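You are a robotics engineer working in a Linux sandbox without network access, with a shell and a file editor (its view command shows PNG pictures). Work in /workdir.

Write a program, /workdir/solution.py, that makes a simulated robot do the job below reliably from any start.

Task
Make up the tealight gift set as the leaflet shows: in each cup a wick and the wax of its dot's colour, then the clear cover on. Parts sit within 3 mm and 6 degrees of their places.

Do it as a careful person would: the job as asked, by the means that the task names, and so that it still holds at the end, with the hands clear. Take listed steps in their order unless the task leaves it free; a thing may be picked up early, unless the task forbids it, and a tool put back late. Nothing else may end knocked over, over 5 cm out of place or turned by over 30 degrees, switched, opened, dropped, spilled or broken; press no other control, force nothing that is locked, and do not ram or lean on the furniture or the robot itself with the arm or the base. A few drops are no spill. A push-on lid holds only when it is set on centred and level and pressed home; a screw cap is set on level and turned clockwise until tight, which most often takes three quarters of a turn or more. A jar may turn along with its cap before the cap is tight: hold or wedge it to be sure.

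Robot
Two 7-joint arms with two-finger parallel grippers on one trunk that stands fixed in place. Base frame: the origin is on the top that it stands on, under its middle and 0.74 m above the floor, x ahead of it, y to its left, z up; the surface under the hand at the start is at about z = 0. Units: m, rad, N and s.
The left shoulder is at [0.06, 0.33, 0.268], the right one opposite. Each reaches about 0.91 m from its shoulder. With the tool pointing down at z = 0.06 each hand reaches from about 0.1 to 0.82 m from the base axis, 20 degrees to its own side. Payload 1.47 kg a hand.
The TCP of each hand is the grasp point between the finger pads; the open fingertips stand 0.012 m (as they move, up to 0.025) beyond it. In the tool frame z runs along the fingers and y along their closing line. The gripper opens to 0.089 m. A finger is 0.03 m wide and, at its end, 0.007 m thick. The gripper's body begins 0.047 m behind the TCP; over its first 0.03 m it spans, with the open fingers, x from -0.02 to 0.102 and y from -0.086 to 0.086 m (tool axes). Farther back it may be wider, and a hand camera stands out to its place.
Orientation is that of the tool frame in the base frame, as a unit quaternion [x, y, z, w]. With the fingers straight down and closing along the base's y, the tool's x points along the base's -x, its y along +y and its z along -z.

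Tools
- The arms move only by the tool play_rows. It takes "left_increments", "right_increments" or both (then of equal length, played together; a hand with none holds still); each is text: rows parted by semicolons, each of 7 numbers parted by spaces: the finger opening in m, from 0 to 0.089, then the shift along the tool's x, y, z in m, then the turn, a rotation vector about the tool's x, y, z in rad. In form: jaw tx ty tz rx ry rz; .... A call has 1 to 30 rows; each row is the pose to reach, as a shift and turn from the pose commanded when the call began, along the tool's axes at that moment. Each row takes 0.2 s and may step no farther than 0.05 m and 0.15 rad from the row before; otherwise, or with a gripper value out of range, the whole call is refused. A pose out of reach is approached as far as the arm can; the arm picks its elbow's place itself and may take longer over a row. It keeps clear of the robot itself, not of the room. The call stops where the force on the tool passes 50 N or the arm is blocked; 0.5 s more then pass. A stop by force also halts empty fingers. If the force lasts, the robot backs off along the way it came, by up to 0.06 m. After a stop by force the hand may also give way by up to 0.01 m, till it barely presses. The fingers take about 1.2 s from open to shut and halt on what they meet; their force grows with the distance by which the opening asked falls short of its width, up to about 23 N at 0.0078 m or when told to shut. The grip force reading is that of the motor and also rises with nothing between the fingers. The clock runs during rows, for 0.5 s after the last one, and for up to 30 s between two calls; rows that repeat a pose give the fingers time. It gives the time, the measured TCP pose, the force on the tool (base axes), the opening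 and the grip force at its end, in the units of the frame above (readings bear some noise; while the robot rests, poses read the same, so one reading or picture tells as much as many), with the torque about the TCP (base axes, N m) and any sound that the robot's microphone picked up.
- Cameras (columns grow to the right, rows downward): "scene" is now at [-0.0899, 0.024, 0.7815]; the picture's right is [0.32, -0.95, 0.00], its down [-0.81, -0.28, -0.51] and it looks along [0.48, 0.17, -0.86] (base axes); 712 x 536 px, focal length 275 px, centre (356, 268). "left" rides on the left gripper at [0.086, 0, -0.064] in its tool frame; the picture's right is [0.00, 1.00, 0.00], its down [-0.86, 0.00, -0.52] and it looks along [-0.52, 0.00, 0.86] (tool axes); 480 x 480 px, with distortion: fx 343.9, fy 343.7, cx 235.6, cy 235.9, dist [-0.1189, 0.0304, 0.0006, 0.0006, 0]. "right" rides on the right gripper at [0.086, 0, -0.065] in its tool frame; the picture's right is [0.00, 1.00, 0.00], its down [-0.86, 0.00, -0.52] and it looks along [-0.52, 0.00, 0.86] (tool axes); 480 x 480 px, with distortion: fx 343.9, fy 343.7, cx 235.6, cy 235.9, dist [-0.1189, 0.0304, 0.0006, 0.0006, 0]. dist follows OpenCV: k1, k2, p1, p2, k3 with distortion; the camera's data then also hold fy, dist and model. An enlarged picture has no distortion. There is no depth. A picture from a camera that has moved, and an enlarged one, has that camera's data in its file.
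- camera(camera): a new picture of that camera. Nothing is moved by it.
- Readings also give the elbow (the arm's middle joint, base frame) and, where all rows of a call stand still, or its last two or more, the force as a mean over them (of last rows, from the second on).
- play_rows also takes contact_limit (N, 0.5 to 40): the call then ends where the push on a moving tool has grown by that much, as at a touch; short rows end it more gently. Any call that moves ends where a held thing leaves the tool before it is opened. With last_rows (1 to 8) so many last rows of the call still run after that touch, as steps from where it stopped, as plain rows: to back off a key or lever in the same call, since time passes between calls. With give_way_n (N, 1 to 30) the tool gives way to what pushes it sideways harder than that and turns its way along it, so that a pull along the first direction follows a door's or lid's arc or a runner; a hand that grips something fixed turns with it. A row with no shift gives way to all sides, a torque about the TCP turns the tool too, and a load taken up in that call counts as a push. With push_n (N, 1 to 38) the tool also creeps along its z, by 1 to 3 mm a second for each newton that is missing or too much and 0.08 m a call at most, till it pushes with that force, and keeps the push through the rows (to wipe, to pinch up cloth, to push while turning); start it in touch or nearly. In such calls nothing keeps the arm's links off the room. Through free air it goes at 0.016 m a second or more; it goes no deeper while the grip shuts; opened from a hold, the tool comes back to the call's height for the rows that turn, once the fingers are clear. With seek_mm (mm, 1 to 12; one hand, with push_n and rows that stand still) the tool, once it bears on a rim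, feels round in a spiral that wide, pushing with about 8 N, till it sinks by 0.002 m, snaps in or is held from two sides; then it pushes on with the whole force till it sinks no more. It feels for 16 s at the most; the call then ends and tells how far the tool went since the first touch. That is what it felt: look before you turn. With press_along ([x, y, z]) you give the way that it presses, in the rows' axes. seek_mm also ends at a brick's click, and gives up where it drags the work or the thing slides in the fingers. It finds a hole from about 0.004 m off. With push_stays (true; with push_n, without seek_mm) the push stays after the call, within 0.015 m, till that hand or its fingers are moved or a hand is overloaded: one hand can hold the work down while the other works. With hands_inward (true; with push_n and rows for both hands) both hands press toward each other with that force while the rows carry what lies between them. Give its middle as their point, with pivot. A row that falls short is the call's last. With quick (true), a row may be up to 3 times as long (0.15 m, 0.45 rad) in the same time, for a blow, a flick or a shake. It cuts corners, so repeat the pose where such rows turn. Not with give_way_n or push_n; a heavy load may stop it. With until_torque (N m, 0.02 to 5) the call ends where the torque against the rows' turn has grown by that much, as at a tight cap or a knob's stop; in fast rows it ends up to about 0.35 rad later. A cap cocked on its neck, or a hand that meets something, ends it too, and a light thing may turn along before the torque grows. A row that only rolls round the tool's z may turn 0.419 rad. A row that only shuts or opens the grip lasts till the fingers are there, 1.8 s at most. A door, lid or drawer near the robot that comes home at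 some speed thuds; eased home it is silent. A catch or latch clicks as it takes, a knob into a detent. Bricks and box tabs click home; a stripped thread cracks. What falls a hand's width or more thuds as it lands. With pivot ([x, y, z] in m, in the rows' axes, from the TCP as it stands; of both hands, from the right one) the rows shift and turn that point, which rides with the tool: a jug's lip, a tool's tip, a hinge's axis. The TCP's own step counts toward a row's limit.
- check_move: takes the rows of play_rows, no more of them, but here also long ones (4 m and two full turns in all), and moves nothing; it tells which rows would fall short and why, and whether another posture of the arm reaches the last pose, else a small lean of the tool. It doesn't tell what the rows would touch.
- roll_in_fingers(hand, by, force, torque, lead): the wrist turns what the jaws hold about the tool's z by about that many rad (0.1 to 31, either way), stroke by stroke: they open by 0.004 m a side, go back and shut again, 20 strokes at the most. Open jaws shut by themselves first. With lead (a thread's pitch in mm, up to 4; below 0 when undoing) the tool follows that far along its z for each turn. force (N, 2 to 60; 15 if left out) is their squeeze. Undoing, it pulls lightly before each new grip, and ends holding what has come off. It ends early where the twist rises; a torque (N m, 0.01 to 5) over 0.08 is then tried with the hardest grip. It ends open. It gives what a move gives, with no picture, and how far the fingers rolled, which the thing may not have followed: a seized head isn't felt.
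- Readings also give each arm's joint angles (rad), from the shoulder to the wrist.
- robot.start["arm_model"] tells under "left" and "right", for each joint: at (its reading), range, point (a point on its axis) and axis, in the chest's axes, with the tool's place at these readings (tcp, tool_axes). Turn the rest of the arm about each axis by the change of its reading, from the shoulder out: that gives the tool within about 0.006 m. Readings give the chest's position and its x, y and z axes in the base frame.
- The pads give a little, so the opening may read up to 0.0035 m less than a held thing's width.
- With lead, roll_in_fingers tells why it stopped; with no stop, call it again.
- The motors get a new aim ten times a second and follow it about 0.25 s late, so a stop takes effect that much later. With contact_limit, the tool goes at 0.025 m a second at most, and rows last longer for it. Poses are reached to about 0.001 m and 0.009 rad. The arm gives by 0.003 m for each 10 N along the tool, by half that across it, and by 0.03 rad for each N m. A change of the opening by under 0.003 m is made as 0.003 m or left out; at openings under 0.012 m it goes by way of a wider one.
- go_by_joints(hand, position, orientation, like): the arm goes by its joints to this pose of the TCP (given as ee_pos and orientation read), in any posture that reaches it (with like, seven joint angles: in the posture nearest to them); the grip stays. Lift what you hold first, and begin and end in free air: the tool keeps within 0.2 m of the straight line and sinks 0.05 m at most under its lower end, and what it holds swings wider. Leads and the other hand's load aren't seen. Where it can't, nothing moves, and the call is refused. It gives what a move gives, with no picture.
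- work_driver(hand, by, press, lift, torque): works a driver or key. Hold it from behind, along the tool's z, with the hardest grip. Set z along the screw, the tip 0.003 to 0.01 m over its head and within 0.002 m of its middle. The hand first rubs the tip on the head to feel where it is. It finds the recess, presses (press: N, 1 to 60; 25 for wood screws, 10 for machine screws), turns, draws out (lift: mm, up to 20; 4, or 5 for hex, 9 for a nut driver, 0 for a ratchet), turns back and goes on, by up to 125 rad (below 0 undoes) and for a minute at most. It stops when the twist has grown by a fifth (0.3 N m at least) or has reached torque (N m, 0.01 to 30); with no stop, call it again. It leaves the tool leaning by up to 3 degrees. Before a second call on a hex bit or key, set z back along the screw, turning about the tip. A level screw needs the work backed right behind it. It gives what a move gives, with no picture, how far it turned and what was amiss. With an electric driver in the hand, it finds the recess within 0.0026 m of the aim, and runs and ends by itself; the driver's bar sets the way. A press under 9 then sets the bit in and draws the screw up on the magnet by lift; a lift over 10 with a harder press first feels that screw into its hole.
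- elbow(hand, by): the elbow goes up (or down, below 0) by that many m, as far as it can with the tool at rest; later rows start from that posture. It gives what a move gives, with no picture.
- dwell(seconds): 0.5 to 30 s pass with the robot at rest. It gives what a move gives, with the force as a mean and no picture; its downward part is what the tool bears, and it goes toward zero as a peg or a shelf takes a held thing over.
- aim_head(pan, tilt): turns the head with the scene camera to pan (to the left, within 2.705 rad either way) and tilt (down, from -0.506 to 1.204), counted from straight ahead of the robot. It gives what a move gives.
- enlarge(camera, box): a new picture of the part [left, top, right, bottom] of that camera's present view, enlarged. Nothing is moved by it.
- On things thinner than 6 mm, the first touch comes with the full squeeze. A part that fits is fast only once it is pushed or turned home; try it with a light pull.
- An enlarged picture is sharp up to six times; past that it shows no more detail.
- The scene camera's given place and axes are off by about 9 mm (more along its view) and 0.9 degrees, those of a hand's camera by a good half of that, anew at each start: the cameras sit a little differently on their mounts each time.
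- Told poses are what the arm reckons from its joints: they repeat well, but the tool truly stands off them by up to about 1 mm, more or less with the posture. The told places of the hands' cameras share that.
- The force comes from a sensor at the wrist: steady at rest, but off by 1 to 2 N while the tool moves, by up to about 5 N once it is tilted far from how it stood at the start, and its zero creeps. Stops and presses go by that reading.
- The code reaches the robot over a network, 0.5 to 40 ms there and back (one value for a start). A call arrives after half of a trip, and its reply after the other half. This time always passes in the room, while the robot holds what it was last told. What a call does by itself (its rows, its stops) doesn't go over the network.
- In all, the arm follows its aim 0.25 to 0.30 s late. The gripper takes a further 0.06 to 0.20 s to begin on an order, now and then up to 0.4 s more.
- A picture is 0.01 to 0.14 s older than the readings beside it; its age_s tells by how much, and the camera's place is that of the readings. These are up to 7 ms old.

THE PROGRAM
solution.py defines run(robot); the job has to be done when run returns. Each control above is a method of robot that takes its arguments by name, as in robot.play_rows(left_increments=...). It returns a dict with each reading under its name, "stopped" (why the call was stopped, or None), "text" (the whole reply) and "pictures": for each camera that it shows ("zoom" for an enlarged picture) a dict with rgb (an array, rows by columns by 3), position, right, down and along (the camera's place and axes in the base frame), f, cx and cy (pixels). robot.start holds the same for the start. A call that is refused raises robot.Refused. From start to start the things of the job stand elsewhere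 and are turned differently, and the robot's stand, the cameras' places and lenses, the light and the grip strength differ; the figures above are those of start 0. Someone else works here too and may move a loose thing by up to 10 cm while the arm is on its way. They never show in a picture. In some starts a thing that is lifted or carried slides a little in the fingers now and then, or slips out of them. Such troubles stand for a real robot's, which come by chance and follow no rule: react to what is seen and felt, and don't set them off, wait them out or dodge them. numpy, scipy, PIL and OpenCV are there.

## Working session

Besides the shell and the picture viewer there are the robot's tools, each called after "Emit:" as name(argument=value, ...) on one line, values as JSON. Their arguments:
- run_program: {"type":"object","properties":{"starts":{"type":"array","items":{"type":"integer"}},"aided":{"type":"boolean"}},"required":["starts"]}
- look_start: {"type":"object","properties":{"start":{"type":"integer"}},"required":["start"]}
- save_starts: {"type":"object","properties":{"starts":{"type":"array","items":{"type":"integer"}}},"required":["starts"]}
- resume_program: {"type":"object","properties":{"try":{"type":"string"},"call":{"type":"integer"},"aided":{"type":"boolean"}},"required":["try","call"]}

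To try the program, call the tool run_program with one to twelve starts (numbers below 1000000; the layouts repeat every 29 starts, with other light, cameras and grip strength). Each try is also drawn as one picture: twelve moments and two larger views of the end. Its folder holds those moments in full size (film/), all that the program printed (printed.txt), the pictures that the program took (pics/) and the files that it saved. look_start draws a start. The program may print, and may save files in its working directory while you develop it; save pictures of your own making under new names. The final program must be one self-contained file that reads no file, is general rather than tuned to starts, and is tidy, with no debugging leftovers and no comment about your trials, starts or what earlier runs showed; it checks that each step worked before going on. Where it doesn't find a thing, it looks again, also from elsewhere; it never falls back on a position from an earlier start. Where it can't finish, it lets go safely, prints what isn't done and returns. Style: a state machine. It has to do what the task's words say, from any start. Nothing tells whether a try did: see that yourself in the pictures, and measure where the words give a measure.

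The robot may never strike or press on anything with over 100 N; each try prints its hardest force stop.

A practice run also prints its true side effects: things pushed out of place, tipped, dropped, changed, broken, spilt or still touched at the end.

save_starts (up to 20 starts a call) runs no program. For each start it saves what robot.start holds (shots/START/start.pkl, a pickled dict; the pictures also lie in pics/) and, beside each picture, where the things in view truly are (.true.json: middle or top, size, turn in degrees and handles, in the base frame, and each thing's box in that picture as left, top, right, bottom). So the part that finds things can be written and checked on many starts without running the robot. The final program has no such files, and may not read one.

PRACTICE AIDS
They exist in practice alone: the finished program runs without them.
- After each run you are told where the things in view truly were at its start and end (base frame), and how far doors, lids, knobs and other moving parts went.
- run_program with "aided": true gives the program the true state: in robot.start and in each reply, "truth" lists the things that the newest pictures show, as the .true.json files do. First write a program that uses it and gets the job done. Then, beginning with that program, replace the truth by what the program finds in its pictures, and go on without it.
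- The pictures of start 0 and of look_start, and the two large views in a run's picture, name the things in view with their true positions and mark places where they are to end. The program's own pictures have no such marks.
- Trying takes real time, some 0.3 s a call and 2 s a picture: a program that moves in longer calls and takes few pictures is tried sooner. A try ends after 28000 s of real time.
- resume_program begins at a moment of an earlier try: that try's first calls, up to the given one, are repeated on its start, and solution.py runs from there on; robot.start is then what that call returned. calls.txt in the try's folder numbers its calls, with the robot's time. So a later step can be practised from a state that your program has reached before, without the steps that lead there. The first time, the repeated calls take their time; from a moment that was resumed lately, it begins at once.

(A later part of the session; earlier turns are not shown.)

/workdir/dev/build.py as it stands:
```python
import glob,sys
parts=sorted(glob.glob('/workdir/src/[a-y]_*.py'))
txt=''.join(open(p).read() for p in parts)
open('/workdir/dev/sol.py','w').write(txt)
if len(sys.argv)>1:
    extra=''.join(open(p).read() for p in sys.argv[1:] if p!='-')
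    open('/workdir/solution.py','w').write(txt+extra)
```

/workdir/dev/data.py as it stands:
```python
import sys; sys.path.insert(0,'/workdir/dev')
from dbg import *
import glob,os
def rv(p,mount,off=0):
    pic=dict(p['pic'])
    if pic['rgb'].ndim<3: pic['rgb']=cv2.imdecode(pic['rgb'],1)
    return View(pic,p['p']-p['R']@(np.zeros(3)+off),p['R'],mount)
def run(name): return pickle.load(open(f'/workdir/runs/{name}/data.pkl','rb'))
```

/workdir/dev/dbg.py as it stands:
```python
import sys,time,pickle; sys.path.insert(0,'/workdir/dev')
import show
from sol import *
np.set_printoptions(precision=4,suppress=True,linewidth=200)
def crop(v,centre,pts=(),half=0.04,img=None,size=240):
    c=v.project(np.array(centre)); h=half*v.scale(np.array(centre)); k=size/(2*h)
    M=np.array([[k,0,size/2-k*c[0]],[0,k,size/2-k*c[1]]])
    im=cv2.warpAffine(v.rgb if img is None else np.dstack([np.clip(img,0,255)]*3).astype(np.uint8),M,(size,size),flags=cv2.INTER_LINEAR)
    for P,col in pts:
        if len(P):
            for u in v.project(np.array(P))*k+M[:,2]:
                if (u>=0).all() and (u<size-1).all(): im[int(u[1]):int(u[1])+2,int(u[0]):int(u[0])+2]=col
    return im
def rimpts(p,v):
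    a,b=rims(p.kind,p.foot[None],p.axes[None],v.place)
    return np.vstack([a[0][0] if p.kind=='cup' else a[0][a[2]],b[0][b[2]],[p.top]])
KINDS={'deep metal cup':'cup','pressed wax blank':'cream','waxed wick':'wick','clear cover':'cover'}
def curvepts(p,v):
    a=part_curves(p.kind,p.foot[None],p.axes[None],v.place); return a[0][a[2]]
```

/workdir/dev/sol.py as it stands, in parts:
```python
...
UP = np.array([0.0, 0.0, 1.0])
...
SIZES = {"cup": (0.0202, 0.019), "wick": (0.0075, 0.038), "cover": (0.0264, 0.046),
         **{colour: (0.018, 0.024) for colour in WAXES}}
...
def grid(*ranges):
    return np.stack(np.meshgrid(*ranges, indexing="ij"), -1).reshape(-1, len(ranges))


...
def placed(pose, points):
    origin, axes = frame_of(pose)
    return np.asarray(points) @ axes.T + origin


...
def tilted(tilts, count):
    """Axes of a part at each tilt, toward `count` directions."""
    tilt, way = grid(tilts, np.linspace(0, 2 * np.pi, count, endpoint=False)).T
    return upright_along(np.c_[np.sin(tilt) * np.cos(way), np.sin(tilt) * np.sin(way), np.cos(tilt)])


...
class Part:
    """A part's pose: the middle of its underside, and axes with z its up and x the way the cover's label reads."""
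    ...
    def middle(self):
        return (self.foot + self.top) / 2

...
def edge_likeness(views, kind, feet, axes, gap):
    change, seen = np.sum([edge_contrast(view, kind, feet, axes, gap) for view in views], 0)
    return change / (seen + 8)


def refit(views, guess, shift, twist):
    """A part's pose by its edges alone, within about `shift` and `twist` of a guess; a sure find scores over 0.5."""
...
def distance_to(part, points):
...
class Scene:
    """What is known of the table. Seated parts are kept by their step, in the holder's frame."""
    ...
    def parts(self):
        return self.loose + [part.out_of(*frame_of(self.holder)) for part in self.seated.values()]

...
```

```bash
cd /workdir/dev; cat drop.py; cat inj.py; cat mkres.py; cat res.py; grep -n "^\[" ../runs/028_start297/log.txt | sed -n 1,24p
```

```text
CAP=4500
class DropMachine(SpyMachine):
    drops=0
    def insert(s):
        if s.drops>=2 or s.step[0]!='cover': return super().insert()
        if not s.drops: s.rng=np.random.default_rng(int(abs(s.scene.holder[0])*1e6))
        s.drops+=1
        for _ in range(200):
            spots=s.scene.free_spots(); onh=s.rng.random()<0.4
            spot=placed(s.scene.holder,s.rng.normal(size=3)*[0.03,0.02,0]) if onh else spots[s.rng.integers(len(spots))]
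            z,roll=s.rng.uniform(0.125,0.2),s.rng.choice([0,0,0.3,0.8,1.0])*s.rng.choice([-1,1])*(not onh)
            axes=(rot('z',s.scene.holder[2]+s.rng.integers(2)*np.pi+s.rng.normal()*0.4 if onh else s.rng.uniform(0,6.28))@rot('x',roll)@DOWN)[None]; places=np.r_[spot[:2],z][None]
            pose=s.planner.easiest(places,axes,s.scene.crowding(s.spheres(),places,axes,0.01),3)
            if pose.joints is not None: break
        s.travel(pose); s.arm.grip(0.089); s.held=None; s.setbacks.clear(); s.relays.clear(); s.planner.shunned.clear()
        print('   DROP',places[0].round(2),roll,onh,file=s.log); s.robot.dwell(seconds=1)
        return s.survey
def run(robot):
    m=DropMachine(robot)
    try: m.run()
    except KeyboardInterrupt: print('CAP')
    finally: m.save()
    print('drops',m.drops,'calls',m.robot.n,'real',round(time.time()-m.t0))

_insert=Machine.insert; _n=Counter()
def insert(s):
    k=s.step[0]; _n[k]+=1
    if k=='cover' and _n[k]==1: raise Setback('injected: survey with the cover in hand')
    if k=='cover' or (k=='cup' and _n[k]%2): s.held=s.held.shifted(np.array([0,0,-0.0045])); s.note('injected slide')
    elif k=='cup': s.held=s.held.shifted(np.array([0.0035,0,0])); s.note('injected side error')
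    return _insert(s)
Machine.insert=insert
# python3 mkres.py RUN CALL [extra files]: solution.py that resumes with the recorded knowledge
import sys,subprocess,base64
from data import *
name,call=sys.argv[1],int(sys.argv[2]); D=run(name); L=D['data']
d=[e for e in L if e['call']<=call][-1]
begun={e['step'][0] for e in L if e['call']<=call and e['state']=='carry'}
st=dict(mount=D['mount'],holder=d['holder'],colours=d['colours'],seated=d['seated'],begun=begun,step=d['step'],start={k:D['start'][k] for k in('arm_model','chest axes','chest position')})
open('/workdir/dev/res.py','w').write(f'''
import base64
ST=pickle.loads(base64.b64decode({base64.b64encode(pickle.dumps(st))!r}))
def run(robot):
    for k,v in ST['start'].items(): robot.start[k]=v
    m=SpyMachine(robot); m.mount[:]=ST['mount']; m.scene.holder=ST['holder']; m.colours=ST['colours']; m.begun=ST['begun']; m.step=ST['step']
    m.scene.seated={{k:Part(*p) for k,p in ST['seated'].items()}}
    m.steps=[*product(LAYERS,np.argsort(columns(placed(m.scene.holder,POCKETS))).tolist()),("cover",None)]
    m.make_room=lambda: m.rise() or m.survey
    try: m.run()
    except KeyboardInterrupt: print('CAP')
    finally: m.save()
    print('calls',m.robot.n,'real',round(time.time()-m.t0))
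''')
subprocess.run(['python3','/workdir/dev/build.py','/workdir/dev/spy.py','/workdir/dev/res.py'])
print(d['state'],d['step'],d['held'],begun,len(d['seated']))

import base64
ST=pickle.loads(base64.b64decode(b'gASVKAsAAAAAAAB9lCiMBW1vdW50lIwWbnVtcHkuX2NvcmUubXVsdGlhcnJheZSMDF9yZWNvbnN0cnVjdJSTlIwFbnVtcHmUjAduZGFycmF5lJOUSwCFlEMBYpSHlFKUKEsBSwaFlGgFjAVkdHlwZZSTlIwCZjiUiYiHlFKUKEsDjAE8lE5OTkr/////Sv////9LAHSUYolDMAZFAavPI0Q/iXTfAblFYj8M9IyaEOFVvynLNevKySq/ES9cS7+TRj8iiFaO2h1uv5R0lGKMBmhvbGRlcpRoBGgHSwCFlGgJh5RSlChLAUsEhZRoEYlDIF+hpxVguNQ/1pfRq+Yj0j/KIhM+ZDsHQL98vgJi8j4/lHSUYowHY29sb3Vyc5RdlCiMBHBpbmuUjAVjcmVhbZSMBnB1cnBsZZSMBHRlYWyUZYwGc2VhdGVklH2UKIwDY3VwlEsDhpQoaCVoBGgHSwCFlGgJh5RSlChLAUsDhZRoEYlDGA3pC9hau7M/+j+m/ue1Hr9Ph7kOG5aQP5R0lGJoBGgHSwCFlGgJh5RSlChLAUsDSwOGlGgRiUNIwQRbnfX/7z9adWWTlc7IvguQoj7ux2m/u8WXza8FAr8RrTdybP/vPxp3lrU3S4i/Hlc5M4rHaT/7VjxYPkuIP16ctA9i/+8/lHSUYmgCjAZzY2FsYXKUk5RoDowCZjiUiYiHlFKUKEsDaBJOTk5K/////0r/////SwB0lGJDCGiLXvPhu+k/lIaUUpR0lGglSwKGlChoJWgEaAdLAIWUaAmHlFKUKEsBSwOFlGgRiUMYXyhYmT6emj+oQGERlu4RvyMNkiANApE/lHSUYmgEaAdLAIWUaAmHlFKUKEsBSwNLA4aUaBGJQ0jRdeP7OurvPywARAQUkbI/BwOy1yVMfL/Ag4jyp5ayv4Oxkcyu6e8/NAItfNGZir8yXMLRoVx4PxNBQLC5jos/qvYtCh3/7z+UdJRiaDRoN0MIKs2rr0Va6z+UhpRSlHSUaCVLAYaUKGglaARoB0sAhZRoCYeUUpQoSwFLA4WUaBGJQxgI6etab2eav6j2WIJ6uSI/Ft9VZMMjkT+UdJRiaARoB0sAhZRoCYeUUpQoSwFLA0sDhpRoEYlDSC3MB3L9+e8/wZ7DhtGjoj+UviAdDFmIv4ruxzRasaK/4TspfDz67z+G3At9+ZWBv7JjnjnDsIc/NX+/djx2gj8oxtV3Hv/vP5R0lGJoNGg3Qwh9DUVSVajrP5SGlFKUdJR1jAViZWd1bpSPlChoJZCMBHN0ZXCUaCVLAIaUjAVzdGFydJR9lCiMCWFybV9tb2RlbJR9lCiMBGxlZnSUfZQojAJhdJRdlChHv+CpAD7qIJtHv9PkzXSSeRRHP7C2MKkVN6BHQAIULDye7MBHP5aEi+tbLU1HP/MM8YAKfFtHQAVqG1x82JlljAVyYW5nZZRdlChdlChHwAhvRJEpiJBHQAhvRJEpiJBlXZQoR8AAMlb/wRXfR0AAedXko4MnZV2UKEfACG9EkSmIkEdACG9EkSmIkGVdlChHv6rO7g88s+VHQAlFvAGjbi9lXZQoR8AIb0SRKYiQR0AIb0SRKYiQZV2UKEe/+odp7CzkZUdACNqASWZ7X2VdlChHwAhvRJEpiJBHQAhvRJEpiJBlZYwFcG9pbnSUXZQoXZQoRz+uuFHrhR64Rz/VHrhR64UfRwAAAAAAAAAAZV2UKEc/rrhR64UeuEc/1R64UeuFH0cAAAAAAAAAAGVdlChHv5I6Kcd5prVHP9JD/lyR0U5HP9HbItDlYEJlXZQoRz+b2lEZzgdfRz/Tqs2eg+QmRz/S4UeuFHrhZV2UKEc/1Z6D5CWu5kc/3Y4hllK9PEc/zsVtXPqs2mVdlChHP9Weg+QlruZHP92OIZZSvTxHP87FbVz6rNplXZQoRz/Z+KCQLeANRz/fvnbItDlYRz/CXjU/fO2RZWWMBGF4aXOUXZQoXZQoRwAAAAAAAAAARwAAAAAAAAAAR7/wAAAAAAAAZV2UKEe/39Vmz0HyE0c/68KPXCj1w0cAAAAAAAAAAGVdlChHP9D8UEgW8AdHP8N7SiM5wOxHv+53mmtQsPJlXZQoR7/cU47zTWoWRz/ssCDEm6XjRz+UYKpkwvg4ZV2UKEe/6o6Kcd5prUe/2r7fpD/lyUc/16kqMFUy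YWVdlChHv9zLKV6eGwlHP+yURnOB19xHv0BiTdLxqfxlXZQoR79Yk3S8an76R78qNuLrHEMtRz/wAAAAAAAAZWWMBnNsaWRlc5RdlCiJiYmJiYmJZYwDdGNwlF2UKEc/2fvnbItDlkc/3752yLQ5WEe/ec4HX2/SIGWMCXRvb2xfYXhlc5RdlChdlChHv/AAAAAAAABHv119v0h/y5JHv1iTdLxqfvplXZQoR79dfb9If8uSRz/wAAAAAAAARz8qNuLrHEMtZV2UKEc/WJN0vGp++kc/Kjbi6xxDLUe/8AAAAAAAAGVldYwFcmlnaHSUfZQoaGldlChHP+ES13MY/FBHP8Un5SFXaJ1HP8edCmdiDulHP/nhkRSP2f1Hv5/Q0GeMAFRHP/XK9PDYRNBHwANbPQfIS15laGtdlChdlChHwAhvRJEpiJBHQAhvRJEpiJBlXZQoR8AAMlb/wRXfR0AAedXko4MnZV2UKEfACG9EkSmIkEdACG9EkSmIkGVdlChHv6rO7g88s+VHQAlFvAGjbi9lXZQoR8AIb0SRKYiQR0AIb0SRKYiQZV2UKEe/+odp7CzkZUdACNqASWZ7X2VdlChHwAhvRJEpiJBHQAhvRJEpiJBlZWh0XZQoXZQoRz+uuFHrhR64R7/VHrhR64UfRwAAAAAAAAAAZV2UKEc/rrhR64UeuEe/1R64UeuFH0cAAAAAAAAAAGVdlChHP7n752yLQ5ZHv9ONT987ZFpHP9J++dsi0OVlXZQoRz/B++dsi0OWR7/RXPqs2eg+Rz/R87ZFocrBZV2UKEc/2fO2RaHKwUe/pP3ztkWhy0c/0kC3gDRtxmVdlChHP9nztkWhysFHv6T987ZFoctHP9JAt4A0bcZlXZQoRz/dmz0HyEteRz+C13MY/FBIRz/IFvAGjbi7ZWVofV2UKF2UKEcAAAAAAAAAAEcAAAAAAAAAAEc/8AAAAAAAAGVdlChHv+BGc4HX2/VHP+uNT987ZFpHAAAAAAAAAABlXZQoRz/CIznA6+36Rz+1bVz6rNnoRz/vkJa7mMfjZV2UKEe/5PxQSBbwB0c/6CQLeANG3Ec/nuy/sVtXP2VdlChHP+d9v0h/y5JHP+SwIMSbpeNHv8qV6eGwiaBlXZQoR7/lJhfBvaUSRz/oA0bcXWOIR78qNuLrHEMtZV2UKEe/Kjbi6xxDLUe/Ojbi6xxDLUe/8AAAAAAAAGVlaIZdlCiJiYmJiYmJZWiIXZQoRz/dmZmZmZmaRz+CowVTJhfCRz+jqSowVTJhZWiKXZQoXZQoR7/wAAAAAAAARz8aNuLrHEMtRz8qNuLrHEMtZV2UKEc/Gjbi6xxDLUc/8AAAAAAAAEe/Ojbi6xxDLWVdlChHvyo24uscQy1Hvzo24uscQy1Hv/AAAAAAAABlZXV1jApjaGVzdCBheGVzlF2UKF2UKEc/8AAAAAAAAEcAAAAAAAAAAEcAAAAAAAAAAGVdlChHAAAAAAAAAABHP/AAAAAAAABHAAAAAAAAAABlXZQoRwAAAAAAAAAARwAAAAAAAAAARz/wAAAAAAAAZWWMDmNoZXN0IHBvc2l0aW9ulF2UKEc/Gjbi6xxDLUc/Kjbi6xxDLUc/0SbpeNT99GV1dS4='))
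def run(robot):
    for k,v in ST['start'].items(): robot.start[k]=v
    m=SpyMachine(robot); m.mount[:]=ST['mount']; m.scene.holder=ST['holder']; m.colours=ST['colours']; m.begun=ST['begun']; m.step=ST['step']
    m.scene.seated={k:Part(*p) for k,p in ST['seated'].items()}
    m.steps=[*product(LAYERS,np.argsort(columns(placed(m.scene.holder,POCKETS))).tolist()),("cover",None)]
    m.make_room=lambda: m.rise() or m.survey
    try: m.run()
    except KeyboardInterrupt: print('CAP')
    finally: m.save()
    print('calls',m.robot.n,'real',round(time.time()-m.t0))
1:[make_room] None call 0 clock 0 real 0 cpu 1
2:[survey] None call 5 clock 8 real 8 cpu 1
4:[calibrate] None call 42 clock 65 real 75 cpu 3
6:[take_stock] None call 62 clock 102 real 155 cpu 13
9:[locate] ('cup', 3) call 72 clock 144 real 493 cpu 68
11:[grasp] ('cup', 3) call 78 clock 153 real 505 cpu 69
14:[carry] ('cup', 3) call 89 clock 173 real 533 cpu 75
17:[insert] ('cup', 3) call 93 clock 176 real 541 cpu 75
19:[verify] ('cup', 3) call 100 clock 187 real 555 cpu 75
21:[locate] ('cup', 2) call 110 clock 196 real 570 cpu 77
23:[grasp] ('cup', 2) call 116 clock 205 real 583 cpu 78
26:[carry] ('cup', 2) call 127 clock 222 real 609 cpu 82
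29:[insert] ('cup', 2) call 131 clock 226 real 617 cpu 83
31:[verify] ('cup', 2) call 138 clock 236 real 631 cpu 83
33:[locate] ('cup', 1) call 148 clock 245 real 644 cpu 84
35:[grasp] ('cup', 1) call 154 clock 256 real 659 cpu 85
38:[carry] ('cup', 1) call 165 clock 273 real 681 cpu 89
41:[insert] ('cup', 1) call 169 clock 277 real 689 cpu 89
43:[verify] ('cup', 1) call 176 clock 288 real 702 cpu 89
45:[locate] ('cup', 0) call 186 clock 298 real 716 cpu 90
47:[grasp] ('cup', 0) call 193 clock 312 real 732 cpu 92
50:[carry] ('cup', 0) call 204 clock 328 real 752 cpu 94
53:[insert] ('cup', 0) call 208 clock 333 real 763 cpu 95
55:[verify] ('cup', 0) call 215 clock 344 real 778 cpu 95
```

```bash
cd /workdir; cat src/l_plan.py
```

```text
# ---------------------------------------------------------------- the scene and its clearance

ROBOT_COLUMNS = ((0.06, 0.33, 0.07), (-0.02, 0.0, 0.08), (0.06, -0.33, 0.09))
WALLS = (0.645, -0.5)


def hand_spheres(opening):
    """Rows (x, y, z, radius) of spheres that enclose the hand, in the tool frame."""
    half, tip = opening / 2, fingertip(opening)
    side = np.vstack([
        grid([-0.0142, 0.0142], [half + 0.001, half + 0.006], [tip - 0.001], [0.0005]),
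        grid(np.linspace(-0.0115, 0.0115, 5), [half + 0.0035], tip - np.arange(0.0036, 0.02, 0.005), [0.0036]),
        grid([-0.009, 0, 0.009], [half + 0.0065], tip - np.array([0.0255, 0.033, 0.0405]), [0.0065]),
        np.linspace([0, half + 0.013, tip - 0.05, 0.014], [0, half + 0.031, -0.066, 0.017], 4),
        [[0, half / 2 + 0.04, -0.082, 0.02], [0, 0.02, -0.067, 0.023], [0.075, 0.015, -0.09, 0.032],
         [0, 0.025, -0.11, 0.044], [-0.06, 0.015, -0.13, 0.032]]])
    middle = np.vstack([grid(np.linspace(0.03, 0.085, 4), [0], [-0.066], [0.022]), grid([0], [0], [-0.16, -0.2, -0.24], [0.052])])
    return np.vstack([side, side * [1, -1, 1, 1], middle])


def part_spheres(part):
    """Spheres that enclose a part."""
    radius, height = SIZES[part.kind]
    along = np.linspace(-0.08, 0.08, 5) if part.kind == "cover" else np.zeros(1)
    return np.c_[part.middle + np.outer(along, part.axes[:, 0]), np.full(len(along), np.hypot(radius, height / 2))]


def columns(points):
    return np.min([np.hypot(points[..., 0] - x, points[..., 1] - y) - radius for x, y, radius in ROBOT_COLUMNS], 0)


def walls(points):
    return np.minimum(WALLS[0] - points[..., 0], points[..., 1] - WALLS[1])


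def unexplored(points):
    """What may stand on the table before it has been looked at."""
    return points[..., 2] - 0.17


@dataclass
class Scene:
    """What is known of the table. Seated parts are kept by their step, in the holder's frame."""
    holder: np.ndarray = None
    boards: list = field(default_factory=list)
    obstacles: list = field(default_factory=lambda: [unexplored])
    loose: list = field(default_factory=list)
    seated: dict = field(default_factory=dict)

    def parts(self):
        return self.loose + [part.out_of(*frame_of(self.holder)) for part in self.seated.values()]

    def empty_pockets(self):
        return [i for i in range(4) if ("cup", i) not in self.seated]

    def to_holder(self, points):
        u, v, z = np.moveaxis(local(self.holder, points), -1, 0)
        return np.min([outside(np.abs(u) - half, np.maximum(low - v, v - high), z - top)
                       for (half, low, high), top in ((BASE_OUTLINE, DOT_TOP), (PLATFORM_OUTLINE, PLATFORM_TOP))], 0)

    def to_ground(self, points):
        return np.min([points[..., 2]] + [slab(*board, BOARD_TOP)(points) for board in self.boards], 0)

    def known(self, without=None):
        """Distance functions of the robot's stand, the holder and the parts."""
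        parts = [partial(distance_to, part) for part in self.parts() if part is not without]
        return [columns] + parts + ([] if self.holder is None else [self.to_holder])

    def room(self, points, without=None):
        """Distance from all that stands on the table and the boards."""
        return np.min([solid(points) for solid in self.obstacles + self.known(without)], 0)

    def crowding(self, spheres, places, axes, scale, without=None):
        """For each pose of the tool, a cost that is 1 for each thing touched and soars beyond that."""
        centres = spheres[:, :3] @ axes.transpose(0, 2, 1) + places[:, None]
        middle = centres.mean(1)
        extent = np.linalg.norm(centres - middle[:, None], axis=2).max(initial=0) + spheres[:, 3].max() + 5 * scale
        cost = np.zeros(len(places))
        for solid in [self.to_ground, walls] + self.obstacles + self.known(without):
            near = solid(middle) < extent
            if near.any():
                gap = (solid(centres[near]) - spheres[:, 3]).min(1)
                cost[near] += np.exp(-np.maximum(gap, 0) / scale) + 2000 * np.maximum(-gap, 0)
        return cost

    def free_spots(self):
        """A few roomy, level places within easy reach, as rows (x, y, z); those on a board come first."""
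        cells = table_cells(np.array([[0.24, -0.12], [0.46, 0.62]]))
        low, high = (np.dstack([cells, np.full(cells.shape[:2], z)]) for z in (-1.0, 0.03))
        inside = np.max([np.full(cells.shape[:2], -1.0)] + [-slab(*board, BOARD_TOP)(low) for board in self.boards], 0)
        merit = np.minimum(self.room(high), 0.1) + 0.02 * (inside > 0) + 0.1 * np.minimum(np.abs(inside), 0.06)
        spots = np.reshape(peaks(merit * (np.abs(inside) > 0.025), cells, 0.05, 0.04, 6), (-1, 2))
        return np.c_[spots, BOARD_TOP * (self.to_ground(np.c_[spots, np.full(len(spots), 0.005)]) < 0)]


# ---------------------------------------------------------------- planning

PINCH_WIDTH = {"cup": 0.0403, "wick": 0.0023, "cover": 0.053, **dict.fromkeys(WAXES, 0.0357)}
# How far a part may drop onto its seat where the fingers can't follow it down.
DROP = {"cup": 0.002, "wick": 0.002, "cover": 0.002, **dict.fromkeys(WAXES, 0.005)}
APPROACH, HOVER_LEVEL = 0.05, 0.08
MOST_LEAN, MOST_SEAT_LEAN, MOST_COST, MOST_SEAT_COST = 1.2, 0.65, 9.0, 5.5
RELAY_COST = 1.5
# The greatest tilt from which a part that is let go stands up, and a tilt from which it comes to lie on its side.
RESTING_TILTS = {"wick": (0.42, 1.73), "cover": (0.55, 1.99)}
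# Axes, in the tool frame, of a wick that is held by its disc.
ACROSS = np.array([[0.0, 1, 0], [0, 0, 1], [1, 0, 0]])


def approach_opening(kind):
    return PINCH_WIDTH[kind] + 0.012


def release_opening(kind):
    return max(PINCH_WIDTH[kind] + 0.005, 0.012)


def endwise(grip):
    """Whether a part, given in the tool frame, lies with its own up along the fingers' closing line."""
    return abs(grip.up[1]) > 0.7


def pinch_width(grip):
    return SIZES["cover"][1] - 0.0005 if grip.kind == "cover" and endwise(grip) else PINCH_WIDTH[grip.kind]


def round_grips(kind):
    """Grips that pinch a round part's axis at some depth under its top, at some inset from the fingertips
    and some offset across the pads, with the part leant in the pads' plane; for a wick also those by its disc.
    """
    depths, insets, offsets, leans = [0.006, 0.003, 0.0095], [0.004], [0, -0.007, 0.007], np.arange(-11, 12) * 0.15
    if kind == "wick":
        depths, insets, offsets = np.arange(0.008, 0.029, 0.004), [0.004, 0.0025], [0, -0.006, 0.006, -0.012, 0.012]
        leans = np.arange(-13, 14) * 0.15
    (radius, height), tip = SIZES[kind], fingertip(PINCH_WIDTH[kind])
    for lean, axes in zip(leans, pointing(0, leans).transpose(0, 2, 1)):
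        for depth, inset, offset in product(depths, insets, offsets):
            foot = [offset, 0, tip - inset] - axes[:, 2] * (height - depth)
            disc = foot + axes[:, 2] * DISC_HEIGHT + np.outer([-radius, 0, radius], axes[:, 0])
            if kind != "wick" or outside(np.abs(disc[:, 0]) - 0.015, disc[:, 2] - tip).min() > 0.002:
                yield Part(kind, foot, axes, 0.6 * abs(lean) + 30 * abs(offset) + 25 * abs(depth - depths[0]) + 300 * (insets[0] - inset))
    for offset, side in product(offsets, (0, np.pi)) if kind == "wick" else ():
        yield Part(kind, np.array([offset, 0, tip + 0.0028]), rot("z", side) @ ACROSS, 1.5 + 30 * abs(offset))


def cover_grips():
    """Grips from above across the middle of the cover, whether it stands, lies on a side or lies on its label."""
    for quarter, lean, spin in product(range(4), np.arange(-1, 4) * 0.15, (0, np.pi)):
        level, depth = pointing(0, lean).T, 0.006 if quarter == 2 else 0.016
        axes = level @ rot("x", quarter * np.pi / 2) @ rot("z", spin)
        middle = UP * (fingertip(PINCH_WIDTH["cover"]) - 0.004) - level[:, 2] * (COVER_HALVES[2 - quarter % 2] - depth)
        yield Part("cover", middle - axes[:, 2] * COVER_HALVES[2], axes, 0.6 * abs(lean))


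def grips(kind):
    """Ways to hold a part, as its poses in the tool frame with their cost as score, cheapest first."""
    return sorted(cover_grips() if kind == "cover" else round_grips(kind), key=lambda grip: grip.score)


def spun(part):
    """Feet, axes and costs of the poses that will do for a part's; the cover's label should keep its direction."""
    if part.kind == "cover":
        axes, costs = part.axes @ rot("z", np.array([0, np.pi])), np.array([0, 2.0])
    else:
        spins, costs = np.linspace(0, 2 * np.pi, 24, endpoint=False), np.zeros(24)
        axes = rot("z", np.arctan2(part.up[1], part.up[0])) @ rot("y", part.tilt) @ rot("z", spins)
    return np.tile(part.foot, (len(axes), 1)), axes, costs


@dataclass
class Pose:
    """A pose of the tool, a posture that reaches it, and the cost of choosing it."""
    place: np.ndarray
    axes: np.ndarray
    joints: np.ndarray = None
    cost: float = np.inf


class Planner:
    """Chooses grips, viewpoints and routes. Poses that led to a setback are shunned afterwards."""

    def __init__(self, arm, scene):
        self.arm, self.model, self.scene, self.shunned = arm, arm.model, scene, []

    def forearm_cost(self, joints):
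        _, _, elbows, wrists = self.model.forward(joints)
        points = np.linspace(wrists, elbows, 6, axis=1)
        gaps = np.min([solid(points) for solid in self.scene.obstacles + [walls]], 0).min(1) - 0.06
        return np.exp(-np.maximum(gaps, 0) / 0.015) + 500 * np.maximum(-gaps, 0)

    def easiest(self, places, axes, costs, bound=MOST_COST):
        """The cheapest of some poses once the arm's strain is added; its cost is infinite if none will do."""
        best, dislike = Pose(None, None), np.zeros(len(costs))
        for pose in self.shunned:
            dislike += 1.5 * np.exp(-((places - pose.place) ** 2).sum(1) / 0.03 ** 2 - ((axes - pose.axes) ** 2).sum((1, 2)) / 0.3)
        for i in np.argsort(costs + dislike):
            limit = min(bound, best.cost - dislike[i])
            joints, strain = self.model.best(places[i], axes[i]) if costs[i] < limit else (None, np.inf)
            cost = costs[i] + 0.1 * strain
            if cost < limit:
                cost += self.forearm_cost(joints)[0] + 0.06 * abs(joints[6] - self.arm.joints[6])
            if cost < limit:
                best = Pose(places[i], axes[i], joints, cost + dislike[i])
        return best

    def holding(self, poses, grip, opening, lift=0.0, without=None):
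        """Places, axes and costs of the tool poses that hold a part, with this grip, at each of its poses.

        A part that is let go may drop by `lift`; for one that is taken, `without`, the way in has to be clear too.
        """
        (feet, axes, costs), spheres = poses, hand_spheres(opening)
        if without:
            spheres = np.vstack([spheres, spheres - [0, 0, APPROACH, 0]])
        tools = axes @ grip.axes.T
        places = feet - tools @ grip.foot
        lean = np.arccos(np.clip(-tools[:, 2, 2], -1, 1))
        costs = np.where(lean < MOST_LEAN, costs + 0.7 * lean ** 2, np.inf)
        usable = np.isfinite(costs)
        costs[usable] += self.scene.crowding(spheres, places[usable] + UP * lift, tools[usable], 0.004, without)
        return places, tools, costs

    def seating(self, seat, grip, bound=MOST_COST):
        """The tool's pose that sets a held part on its seat, if it can be with the camera looking along the holder."""
        if seat.kind != grip.kind or np.arccos(np.clip(-grip.up[2], -1, 1)) > MOST_SEAT_LEAN:
            return Pose(None, None)
        places, tools, costs = self.holding(spun(seat), grip, release_opening(grip.kind), DROP[grip.kind])
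        facing_off = tools[:, :, 0] @ (placed(self.scene.holder, np.zeros(3)) - seat.foot) * -3
        return self.easiest(places, tools, costs + np.maximum(facing_off, 0), min(bound, MOST_SEAT_COST))

    def hovering(self, pose, seat, grip, spheres):
        """A pose over a seating pose; beside it for the cover, where the camera sees most of the holder past it."""
        lift = UP * (HOVER_LEVEL - seat.foot[2])
        if seat.kind != "cover":
            return self.beside(pose, lift)
        shifts = lift + grid([-0.04, 0, 0.04], [-0.15, -0.12, 0.08, 0.11, 0.14], [0, 0.03]) @ seat.axes.T
        places, axes = pose.place + shifts, np.tile(pose.axes, (len(shifts), 1, 1))
        sights = (placed(self.scene.holder, holder_curves([])[0]) - places[:, None]) @ pose.axes - CAMERA_PLACE
        hidden = distance_to(grip, CAMERA_PLACE + np.multiply.outer(np.linspace(0.1, 0.8, 15), sights)).min(0) < 0.003
        sights = sights @ CAMERA_AXES
        shown = ~hidden & (np.abs(sights[..., :2]).max(2) < 0.68 * sights[..., 2])
        costs = 4 * (1 - shown.mean(1)) + 3 * np.linalg.norm(shifts - lift, axis=1)
        return self.easiest(places, axes, costs + self.scene.crowding(spheres, places, axes, 0.008))

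    def rests(self, part):
        """Feet, axes and costs of a part's poses on free spots: such that it stands up, or lying where it can be righted."""
        kind = part.kind
        spots, (safe, lying) = self.scene.free_spots(), RESTING_TILTS.get(kind, (0.7, np.pi / 2))
        tilts = np.r_[-lying, np.linspace(-safe, safe, 7), lying]
        spot, yaw, tilt = grid(range(len(spots)), np.linspace(0, 2 * np.pi, 12, endpoint=False), tilts).T
        spots, axes = spots[spot.astype(int)], rot("z", yaw) @ rot("x" if kind == "cover" else "y", tilt)
        feet = spots - axes[:, :, 2] * SIZES[kind][1] / 2
        feet[:, 2] = spots[:, 2] + foot_height(kind, axes)
        costs = 0.05 * spot + 2 * np.linalg.norm(spots - part.foot, axis=1) + np.where(np.abs(tilt) > safe, 3.0, 0.6 * (tilt / safe) ** 2)
        if kind == "cover":
            spine = spots + UP * 0.03 + np.multiply.outer(np.linspace(-0.09, 0.09, 7), axes[:, :, 0])
            return feet, axes, costs + 200 * np.maximum(0.06 - self.scene.room(spine).min(0), 0)
        for i in np.flatnonzero(np.abs(tilt) > safe):
            tools = pointing(yaw[i] + np.pi * (tilt[i] < 0), 0.8)[None]
            places = spots[i] + UP * 0.015 - tools[:, :, 2] * 0.03
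            costs[i] += self.easiest(places, tools, self.scene.crowding(hand_spheres(approach_opening(kind)), places, tools, 0.004)).cost
        return feet, axes, costs

    def setting_down(self, rests, grip, bound=MOST_COST):
        """The tool's pose that leaves a held part in one of its resting poses."""
        return self.easiest(*self.holding(rests, grip, release_opening(grip.kind), 0.001), bound)

    def picking(self, part, seat):
        """The tool's pose that takes a part such that it can go on to a seat, if need be by way of a free spot."""
        poses, rests = spun(part), self.rests(part)
        best, bound, direct = Pose(None, None), 2 * MOST_COST, part.tilt < 0.1 and part.kind == seat.kind
        for grip in grips(part.kind):
            left = bound - grip.score
            pose = self.easiest(*self.holding(poses, grip, approach_opening(part.kind), without=part), min(left, MOST_COST))
            if pose.cost < left:
                left = min(left - pose.cost, MOST_COST)
                onward = self.seating(seat, grip, left).cost
                if not np.isfinite(onward) and left > RELAY_COST and not (direct and np.isfinite(best.cost)):
                    onward = RELAY_COST + self.setting_down(rests, grip, left - RELAY_COST).cost + MOST_COST / 2 * direct
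                if grip.score + pose.cost + onward < bound:
                    best, bound = pose, grip.score + pose.cost + onward
        return best

    def dragging(self, cover, dip):
        """The tool's pose with the shut fingertips on the cover's top, or `dip` under it, and the shift that gives it most room."""
        ways = circle(0, 0.06, 16)[0]
        room = self.scene.room(part_spheres(cover)[:, None, :3] + ways, cover)
        blocked = self.scene.to_ground(hull_points(cover)[:, None] + ways + UP * 0.004).min(0) < 0
        way = ways[(room.min(0) + 0.2 * room.mean(0) - 0.015 * blocked).argmax()]
        yaw, lean, along = grid(np.linspace(0, 2 * np.pi, 24, endpoint=False), np.arange(-2, 5) * 0.15, [0, -0.04, 0.04]).T
        axes, spheres = pointing(yaw, lean), hand_spheres(0)
        tips = cover.middle + np.outer(along, cover.axes[:, 0]) + UP * (np.abs(cover.axes[2, 1:]) @ COVER_HALVES[1:] - dip)
        places = tips - axes[:, :, 2] * fingertip(0) + UP * 0.015 * np.abs(axes[:, 2:, 0])
        costs = sum(self.scene.crowding(spheres, places + shift, axes, 0.004, cover) for shift in (0, way)) / 2
        return self.easiest(places, axes, costs + 2 * lean ** 2 + 20 * np.abs(along)), way

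    def viewpoint(self, point, spheres, earlier=(), distance=0.2, yaws=None, leans=(0.0, 0.3, -0.25)):
        """A pose from which the camera sees a point, and from another side than the earlier views did."""
        yaws = np.linspace(0, 2 * np.pi, 12, endpoint=False) if yaws is None else yaws
        yaw, lean, back, aside, ahead = grid(yaws, leans, [0, 0.04, 0.09], [0, -0.05, 0.05], [0, 0.04]).T
        axes = pointing(yaw, lean)
        sights = np.einsum("nij,nj->ni", axes, np.outer(distance + back, CAMERA_AXES[:, 2]) + np.c_[ahead, aside, 0 * back])
        places = point - sights - axes @ CAMERA_PLACE
        costs = 6 * back + 4 * np.abs(aside) + 4 * ahead + 0.6 * np.abs(lean - leans[0]) + 0.02 * ((axes - self.arm.axes) ** 2).sum((1, 2))
        costs += 2 * self.scene.crowding(spheres, places, axes, 0.015)
        line = point - unit(sights)[:, None] * np.linspace(0.04, 0.16, 9)[:, None]
        costs += 3 * (np.min([solid(line) for solid in self.scene.obstacles + [columns]], 0).min(1) < 0.008)
        for view in earlier:
            costs += 3 * np.maximum(1 - np.arccos(np.clip(unit(sights) @ unit(point - view.place), -1, 1)) / 0.8, 0) ** 2
        return self.easiest(places, axes, costs)

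    def beside(self, pose, shift):
        """A pose shifted, in the posture nearest to its own; the pose itself if that is out of reach."""
        options = self.model.postures(pose.place + shift, pose.axes)
        if not len(options):
            return pose
        return replace(pose, place=pose.place + shift, joints=options[((options - pose.joints) ** 2).sum(1).argmin()])

    def route(self, goal, spheres):
        """The postures to pass through to a pose: straight, or higher up, or over the middle of the table; None if none is clear."""
        def rating(route):
            steps, lengths = [], []
            for a, b in zip(route, route[1:]):
                length = np.abs(postures_between(a, b, [1]) - a).max()
                shares = np.linspace(0, 1, int(length / 0.05) + 3)
                steps.extend(postures_between(a, b, shares))
                lengths.extend(np.diff(shares, prepend=0) * length)
            places, axes = self.model.forward(steps)[:2]
            crowding = self.scene.crowding(spheres, places, axes, 0.012) + self.forearm_cost(steps)
            if crowding.max() > max(crowding[0], crowding[-1]) + MOST_COST:
                return np.inf
            return 10 * crowding @ lengths + crowding.max() + 0.3 * len(route) + 3 * places[:, 2].max()

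        start = Pose(self.arm.place, self.arm.axes, self.arm.easy_joints())
        routes = []
        for height in (0, 0.14, 0.19, 0.25, 0.32):
            ends = [self.beside(pose, UP * (height - pose.place[2])).joints if height > pose.place[2] + 0.01 else None
                    for pose in (start, goal)]
            middle = np.array([0.32, np.clip((start.place[1] + goal.place[1]) / 2, -0.1, 0.6), max(height, 0.25)])
            home = np.r_[self.model.best(middle, pointing(np.pi))[0][:6], (start.joints[6] + goal.joints[6]) / 2]
            for way in ([ends[0], ends[1]], [ends[0], home, ends[1]]):
                routes.append([start.joints, *(q for q in way if q is not None), goal.joints])
        ratings = [rating(route) for route in routes]
        return routes[np.argmin(ratings)] if np.isfinite(min(ratings)) else None

    def path(self, route):
        """The tool's places and axes along a route, a row's step apart, with a pause at each corner."""
        rows = []
        for a, b in zip(route, route[1:]):
            share = np.linspace(0, 1, 60)
            places, axes = self.model.forward(postures_between(a, b, share))[:2]
            turns = Rotation.from_matrix(axes[1:] @ axes[:-1].transpose(0, 2, 1)).magnitude()
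            progress = np.r_[0, np.cumsum(np.maximum(np.linalg.norm(np.diff(places, axis=0), axis=1) / 0.035, turns / 0.105) + 1e-6)]
            marks = np.interp(np.linspace(0, progress[-1], int(progress[-1]) + 2)[1:], progress, share)
            rows.append(postures_between(a, b, np.r_[marks, 1]))
        return self.model.forward(np.vstack(rows))[:2]
```

```bash
cd /workdir/dev; grep -n "^\[" ../runs/030_start305/log.txt | head -20; grep -c "search_holder" ../runs/0{16,18,20,24,25,26,28,29}*/log.txt | grep -v ":0"; cat ../src/f_wicks.py
```

```text
1:[survey] ('cup', 0) call 2 clock 369 real 4 cpu 1
3:[inspect] ('cup', 0) call 35 clock 414 real 59 cpu 8
8:[take_stock] ('cup', 0) call 68 clock 458 real 118 cpu 16
13:[recover] ('cup', 0) call 81 clock 510 real 214 cpu 66
14:[survey] ('cup', 0) call 83 clock 512 real 216 cpu 66
17:[inspect] ('cup', 0) call 118 clock 551 real 266 cpu 73
22:[take_stock] ('cup', 0) call 150 clock 593 real 321 cpu 80
25:[search_holder] ('cup', 0) call 164 clock 652 real 432 cpu 137
29:[recover] ('cup', 0) call 176 clock 671 real 463 cpu 148
30:[survey] ('cup', 0) call 178 clock 683 real 472 cpu 148
32:[inspect] ('cup', 0) call 206 clock 715 real 514 cpu 155
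37:[take_stock] ('cup', 0) call 238 clock 756 real 566 cpu 162
40:[search_holder] ('cup', 0) call 251 clock 809 real 653 cpu 204
44:[recover] ('cup', 0) call 264 clock 827 real 682 cpu 215
45:[survey] ('cup', 0) call 266 clock 839 real 691 cpu 215
47:[inspect] ('cup', 0) call 294 clock 867 real 729 cpu 222
52:[take_stock] ('cup', 0) call 326 clock 908 real 780 cpu 228
55:[search_holder] ('cup', 0) call 338 clock 952 real 864 cpu 276
../runs/016_start184/log.txt:1
../runs/016_start192/log.txt:1
../runs/016_start195/log.txt:5
../runs/018_start213/log.txt:8
../runs/018_start230/log.txt:7
../runs/020_start244/log.txt:2
../runs/020_start247/log.txt:7
../runs/020_start248/log.txt:2
../runs/020_start249/log.txt:1
../runs/020_start254/log.txt:1
../runs/020_start255/log.txt:2
../runs/025_start274/log.txt:1
../runs/026_start291/log.txt:1
../runs/026_start293/log.txt:1
../runs/029_start305/log.txt:1


# ---------------------------------------------------------------- finding wicks

def pale_detail(view, width):
    """What is paler than its surroundings and narrower than `width`, about 1 for a wick."""
    return cv2.morphologyEx(view.paleness, cv2.MORPH_TOPHAT, round_kernel(width * view.table_scale)) * view.open


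def wick_guesses(views, area, count, taken):
    """Standing, leaning or lying poses along which the views agree on a pale line; taken(points) rules places out."""
    step = 0.002
    cells = table_cells(area, step)
    free = ~taken(np.dstack([cells, np.full(cells.shape[:2], 0.015)]))
    lines = [cv2.GaussianBlur(np.tanh(np.maximum(pale_detail(view, 0.007) - 0.3, 0) * 2), (0, 0), 0.0007 * view.table_scale)
             for view in views]
    blots = [np.tanh(np.maximum(pale_detail(view, 0.02) - 0.7, 0)) for view in views]
    levels = np.arange(0.003, 0.045, 0.004)
    layers = [np.pad(np.sqrt(mosaic(views, lines, cells, z, free) + 0.01), 20) for z in levels]
    axes = np.concatenate([[np.eye(3)] * 2, tilted([0.7, 0.9, 1.15, 1.4], 32), tilted([1.73] * 2, 32)])
    heights = foot_height("wick", axes)
    heights[[1, *range(-32, 0)]] += BOARD_TOP
    best, which = np.zeros(free.shape), np.zeros(free.shape, int)
    for n, (axis, height) in enumerate(zip(axes[:, :, 2], heights)):
        score = 0
        for x, y, z in np.outer([0.008, 0.014, 0.02, 0.026, 0.032], axis) + UP * height:
            layer = layers[np.abs(levels - z).argmin()]
            score = score + layer[20 + round(x / step):, 20 + round(y / step):][:len(best), :best.shape[1]] / 5
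        if n < 2:
            score += 0.3 * mosaic(views, blots, cells, height + 0.001, free)
        which[score > best] = n
        best = np.maximum(best, score)
    guesses = []
    for _ in range(count):
        i, j = np.unravel_index((best * free).argmax(), best.shape)
        guesses.append(Part("wick", np.r_[cells[i, j], heights[which[i, j]]], axes[which[i, j]]))
        best[np.linalg.norm(cells - cells[i, j], axis=2) < 0.014] = 0
    return guesses


def wick_contrast(view, feet, axes, gap):
    """How wick-like poses look in a view, summed over the stem and the disc, and the weight of what is seen."""
    along = np.array([0.006, 0.011, 0.016, 0.021, 0.026, 0.031, 0.036, 0.042, 0.047, -0.009])
    points = feet[:, None] + along[:, None] * axes[:, None, :, 2]
    pixels, across = normals(view, points, axes[:, None, :, 2])
    scale = view.scale(feet[0])
    across *= (STEM_RADIUS + max(gap, 0.0012)) * scale
    change = sample(view.tones, pixels) - sample(view.tones, np.array([pixels + across, pixels - across]))
    pale, shaded = (change @ PALENESS).min(0), (change @ [-3, -3, -3]).min(0)
    ridge = np.tanh(np.maximum(np.maximum(pale, shaded), -0.2) / 0.9)
    spread = np.linalg.norm(pixels[:, 6] - pixels[:, 0], axis=1) / scale / 0.03
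    seen = view.shows(pixels) * np.clip(2 * spread - 0.3, 0.05, 1)[:, None]
    stem = (ridge * seen)[:, :7].sum(1) - (np.maximum(ridge, 0) * seen)[:, 7:].sum(1)

    rim, tangents = (v @ axes.transpose(0, 2, 1) for v in circle(UP * DISC_HEIGHT / 2, SIZES["wick"][0], 12))
    pixels, across = normals(view, feet[:, None] + rim, tangents)
    across *= gap * scale
    change = np.linalg.norm((sample(view.tones, pixels + across) - sample(view.tones, pixels - across)) * EDGE_GAIN, axis=2)
    shown = view.shows(pixels) * 0.4
    return stem + (np.tanh(change / 0.3) * shown).sum(1), seen[:, :7].sum(1) + shown.sum(1)


def wick_likeness(views, feet, axes, gap):
    contrast, seen = np.sum([wick_contrast(view, feet, axes, gap) for view in views], 0)
    return contrast / (np.maximum(seen, 18) + 1)


def fit_wick(views, guess):
    """The pose of a wick near a guess; a sure find scores over 0.6."""
    views = facing_views(views, guess.middle[:2])
    if not views:
        return guess

    def score(feet, axes, gap):
        return wick_likeness(views, feet, axes, gap) - 40 * afloat("wick", feet, axes)

    rounds = [(0.0018, 0.003, 0.15), (0.0016, 0.002, 0.1), (0.0012, 0.001, 0.05), (0.0008, 0.0006, 0.03), (0.0007, 0.0004, 0.02)]
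    slanted = tilted([0.5, 0.7, 0.9, 1.1, 1.3, 1.5, 1.73], 32)
    starts = [resting("wick", guess.foot[:2], 0.009, 0.0015, np.eye(3)[None], 0),
              (guess.foot + np.outer(np.arange(-6, 6) * 0.002, guess.up), np.tile(guess.axes, (12, 1, 1))),
              *(resting("wick", (guess.foot + share * (guess.top - guess.foot))[:2], 0.003, 0.003, slanted, share)
                for share in (0, 0.6))]
    return max((climb("wick", score, feet, axes, rounds, 0.5) for feet, axes in starts), key=lambda part: part.score)
```

```bash
cd /workdir/dev; cp -r ../src src_bak9; cat ed.py; cat > t35.py <<'EOF'
from data import *
import time
def perched(views, kind, holder, taken, count=3):
    axes = np.concatenate([[np.eye(3)], tilted([0.3], 8)])
    tops = placed(holder, grid(np.arange(-0.105, 0.106, 0.003), np.arange(-0.03, 0.025, 0.003), [0.041, 0.053]))
    tops = tops[~taken(tops - UP * 0.01)]
    scores = np.array([edge_likeness(views, kind, tops - a[:, 2] * SIZES[kind][1], np.tile(a, (len(tops), 1, 1)), 0.0015) for a in axes])
    out=[]
    for _ in range(count):
        a, i = np.unravel_index(scores.argmax(), scores.shape)
        out.append(Part(kind, tops[i] - axes[a][:, 2] * SIZES[kind][1], axes[a], scores.max()))
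        scores[:, np.linalg.norm(tops - tops[i], axis=1) < 0.015] = 0
    return out
D=run('030_start305')
for d in D['data']:
    if d['state']!='search_holder' or len(d['pics'])<4: continue
    V=[rv(p,D['mount']) for p in d['pics'][:4]]
    sc=Scene(holder=d['holder'],seated={k:Part(*p) for k,p in d['seated'].items()})
    taken=lambda P: np.min([distance_to(p,P) for p in sc.parts()],0)<0.012
    t=time.time()
    for g in perched(V,'cup',d['holder'],taken,4):
        f=refit(V,g,0.005,0.3); print(g.middle.round(3),round(g.score,2),'->',f.middle.round(4),round(np.degrees(f.tilt)),round(f.score,2))
    print(time.time()-t,[ (t['centre'],t['tilt']) for t in d['pics'][0]['truth'] if 'cup' in t['name']])
EOF
python3 t35.py
```

```text
def sub(p,old,new,cnt=1):
    p='/workdir/src/'+p.replace('.py','')+'.py'; s=open(p).read(); assert s.count(old)>=1,(p,old); open(p,'w').write(s.replace(old,new,cnt))
def between(p,a,b,new):
    p='/workdir/src/'+p.replace('.py','')+'.py'; s=open(p).read(); i=s.index(a); j=s.index(b,i) if b else len(s); open(p,'w').write(s[:i]+new+s[j:])
[0.393 0.266 0.032] 0.79 -> [0.3928 0.2668 0.032 ] 19 0.64
[0.393 0.277 0.044] 0.59 -> [0.3942 0.2697 0.035 ] 20 0.46
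[0.413 0.268 0.032] 0.58 -> [0.4035 0.2682 0.0323] 16 0.42
[0.38  0.266 0.044] 0.57 -> [0.3811 0.2644 0.0415] 36 0.33
7.696789741516113 [([0.393, 0.267, 0.031], 20), ([0.349, 0.277, 0.026], 0), ([0.298, 0.289, 0.026], 0), ([0.25, 0.301, 0.026], 0), ([0.323, 0.56, 0.005], 0)]
[0.394 0.266 0.032] 0.78 -> [0.3931 0.267  0.0321] 19 0.64
[0.272 0.28  0.044] 0.59 -> [0.2728 0.2826 0.044 ] 10 0.31
[0.389 0.258 0.044] 0.59 -> [0.3933 0.2665 0.0328] 17 0.57
[0.385 0.258 0.032] 0.59 -> [0.3914 0.2688 0.0309] 25 0.42
6.9774415493011475 [([0.393, 0.267, 0.031], 20), ([0.349, 0.277, 0.026], 0), ([0.298, 0.289, 0.026], 0), ([0.25, 0.301, 0.026], 0), ([0.323, 0.56, 0.005], 0)]
```

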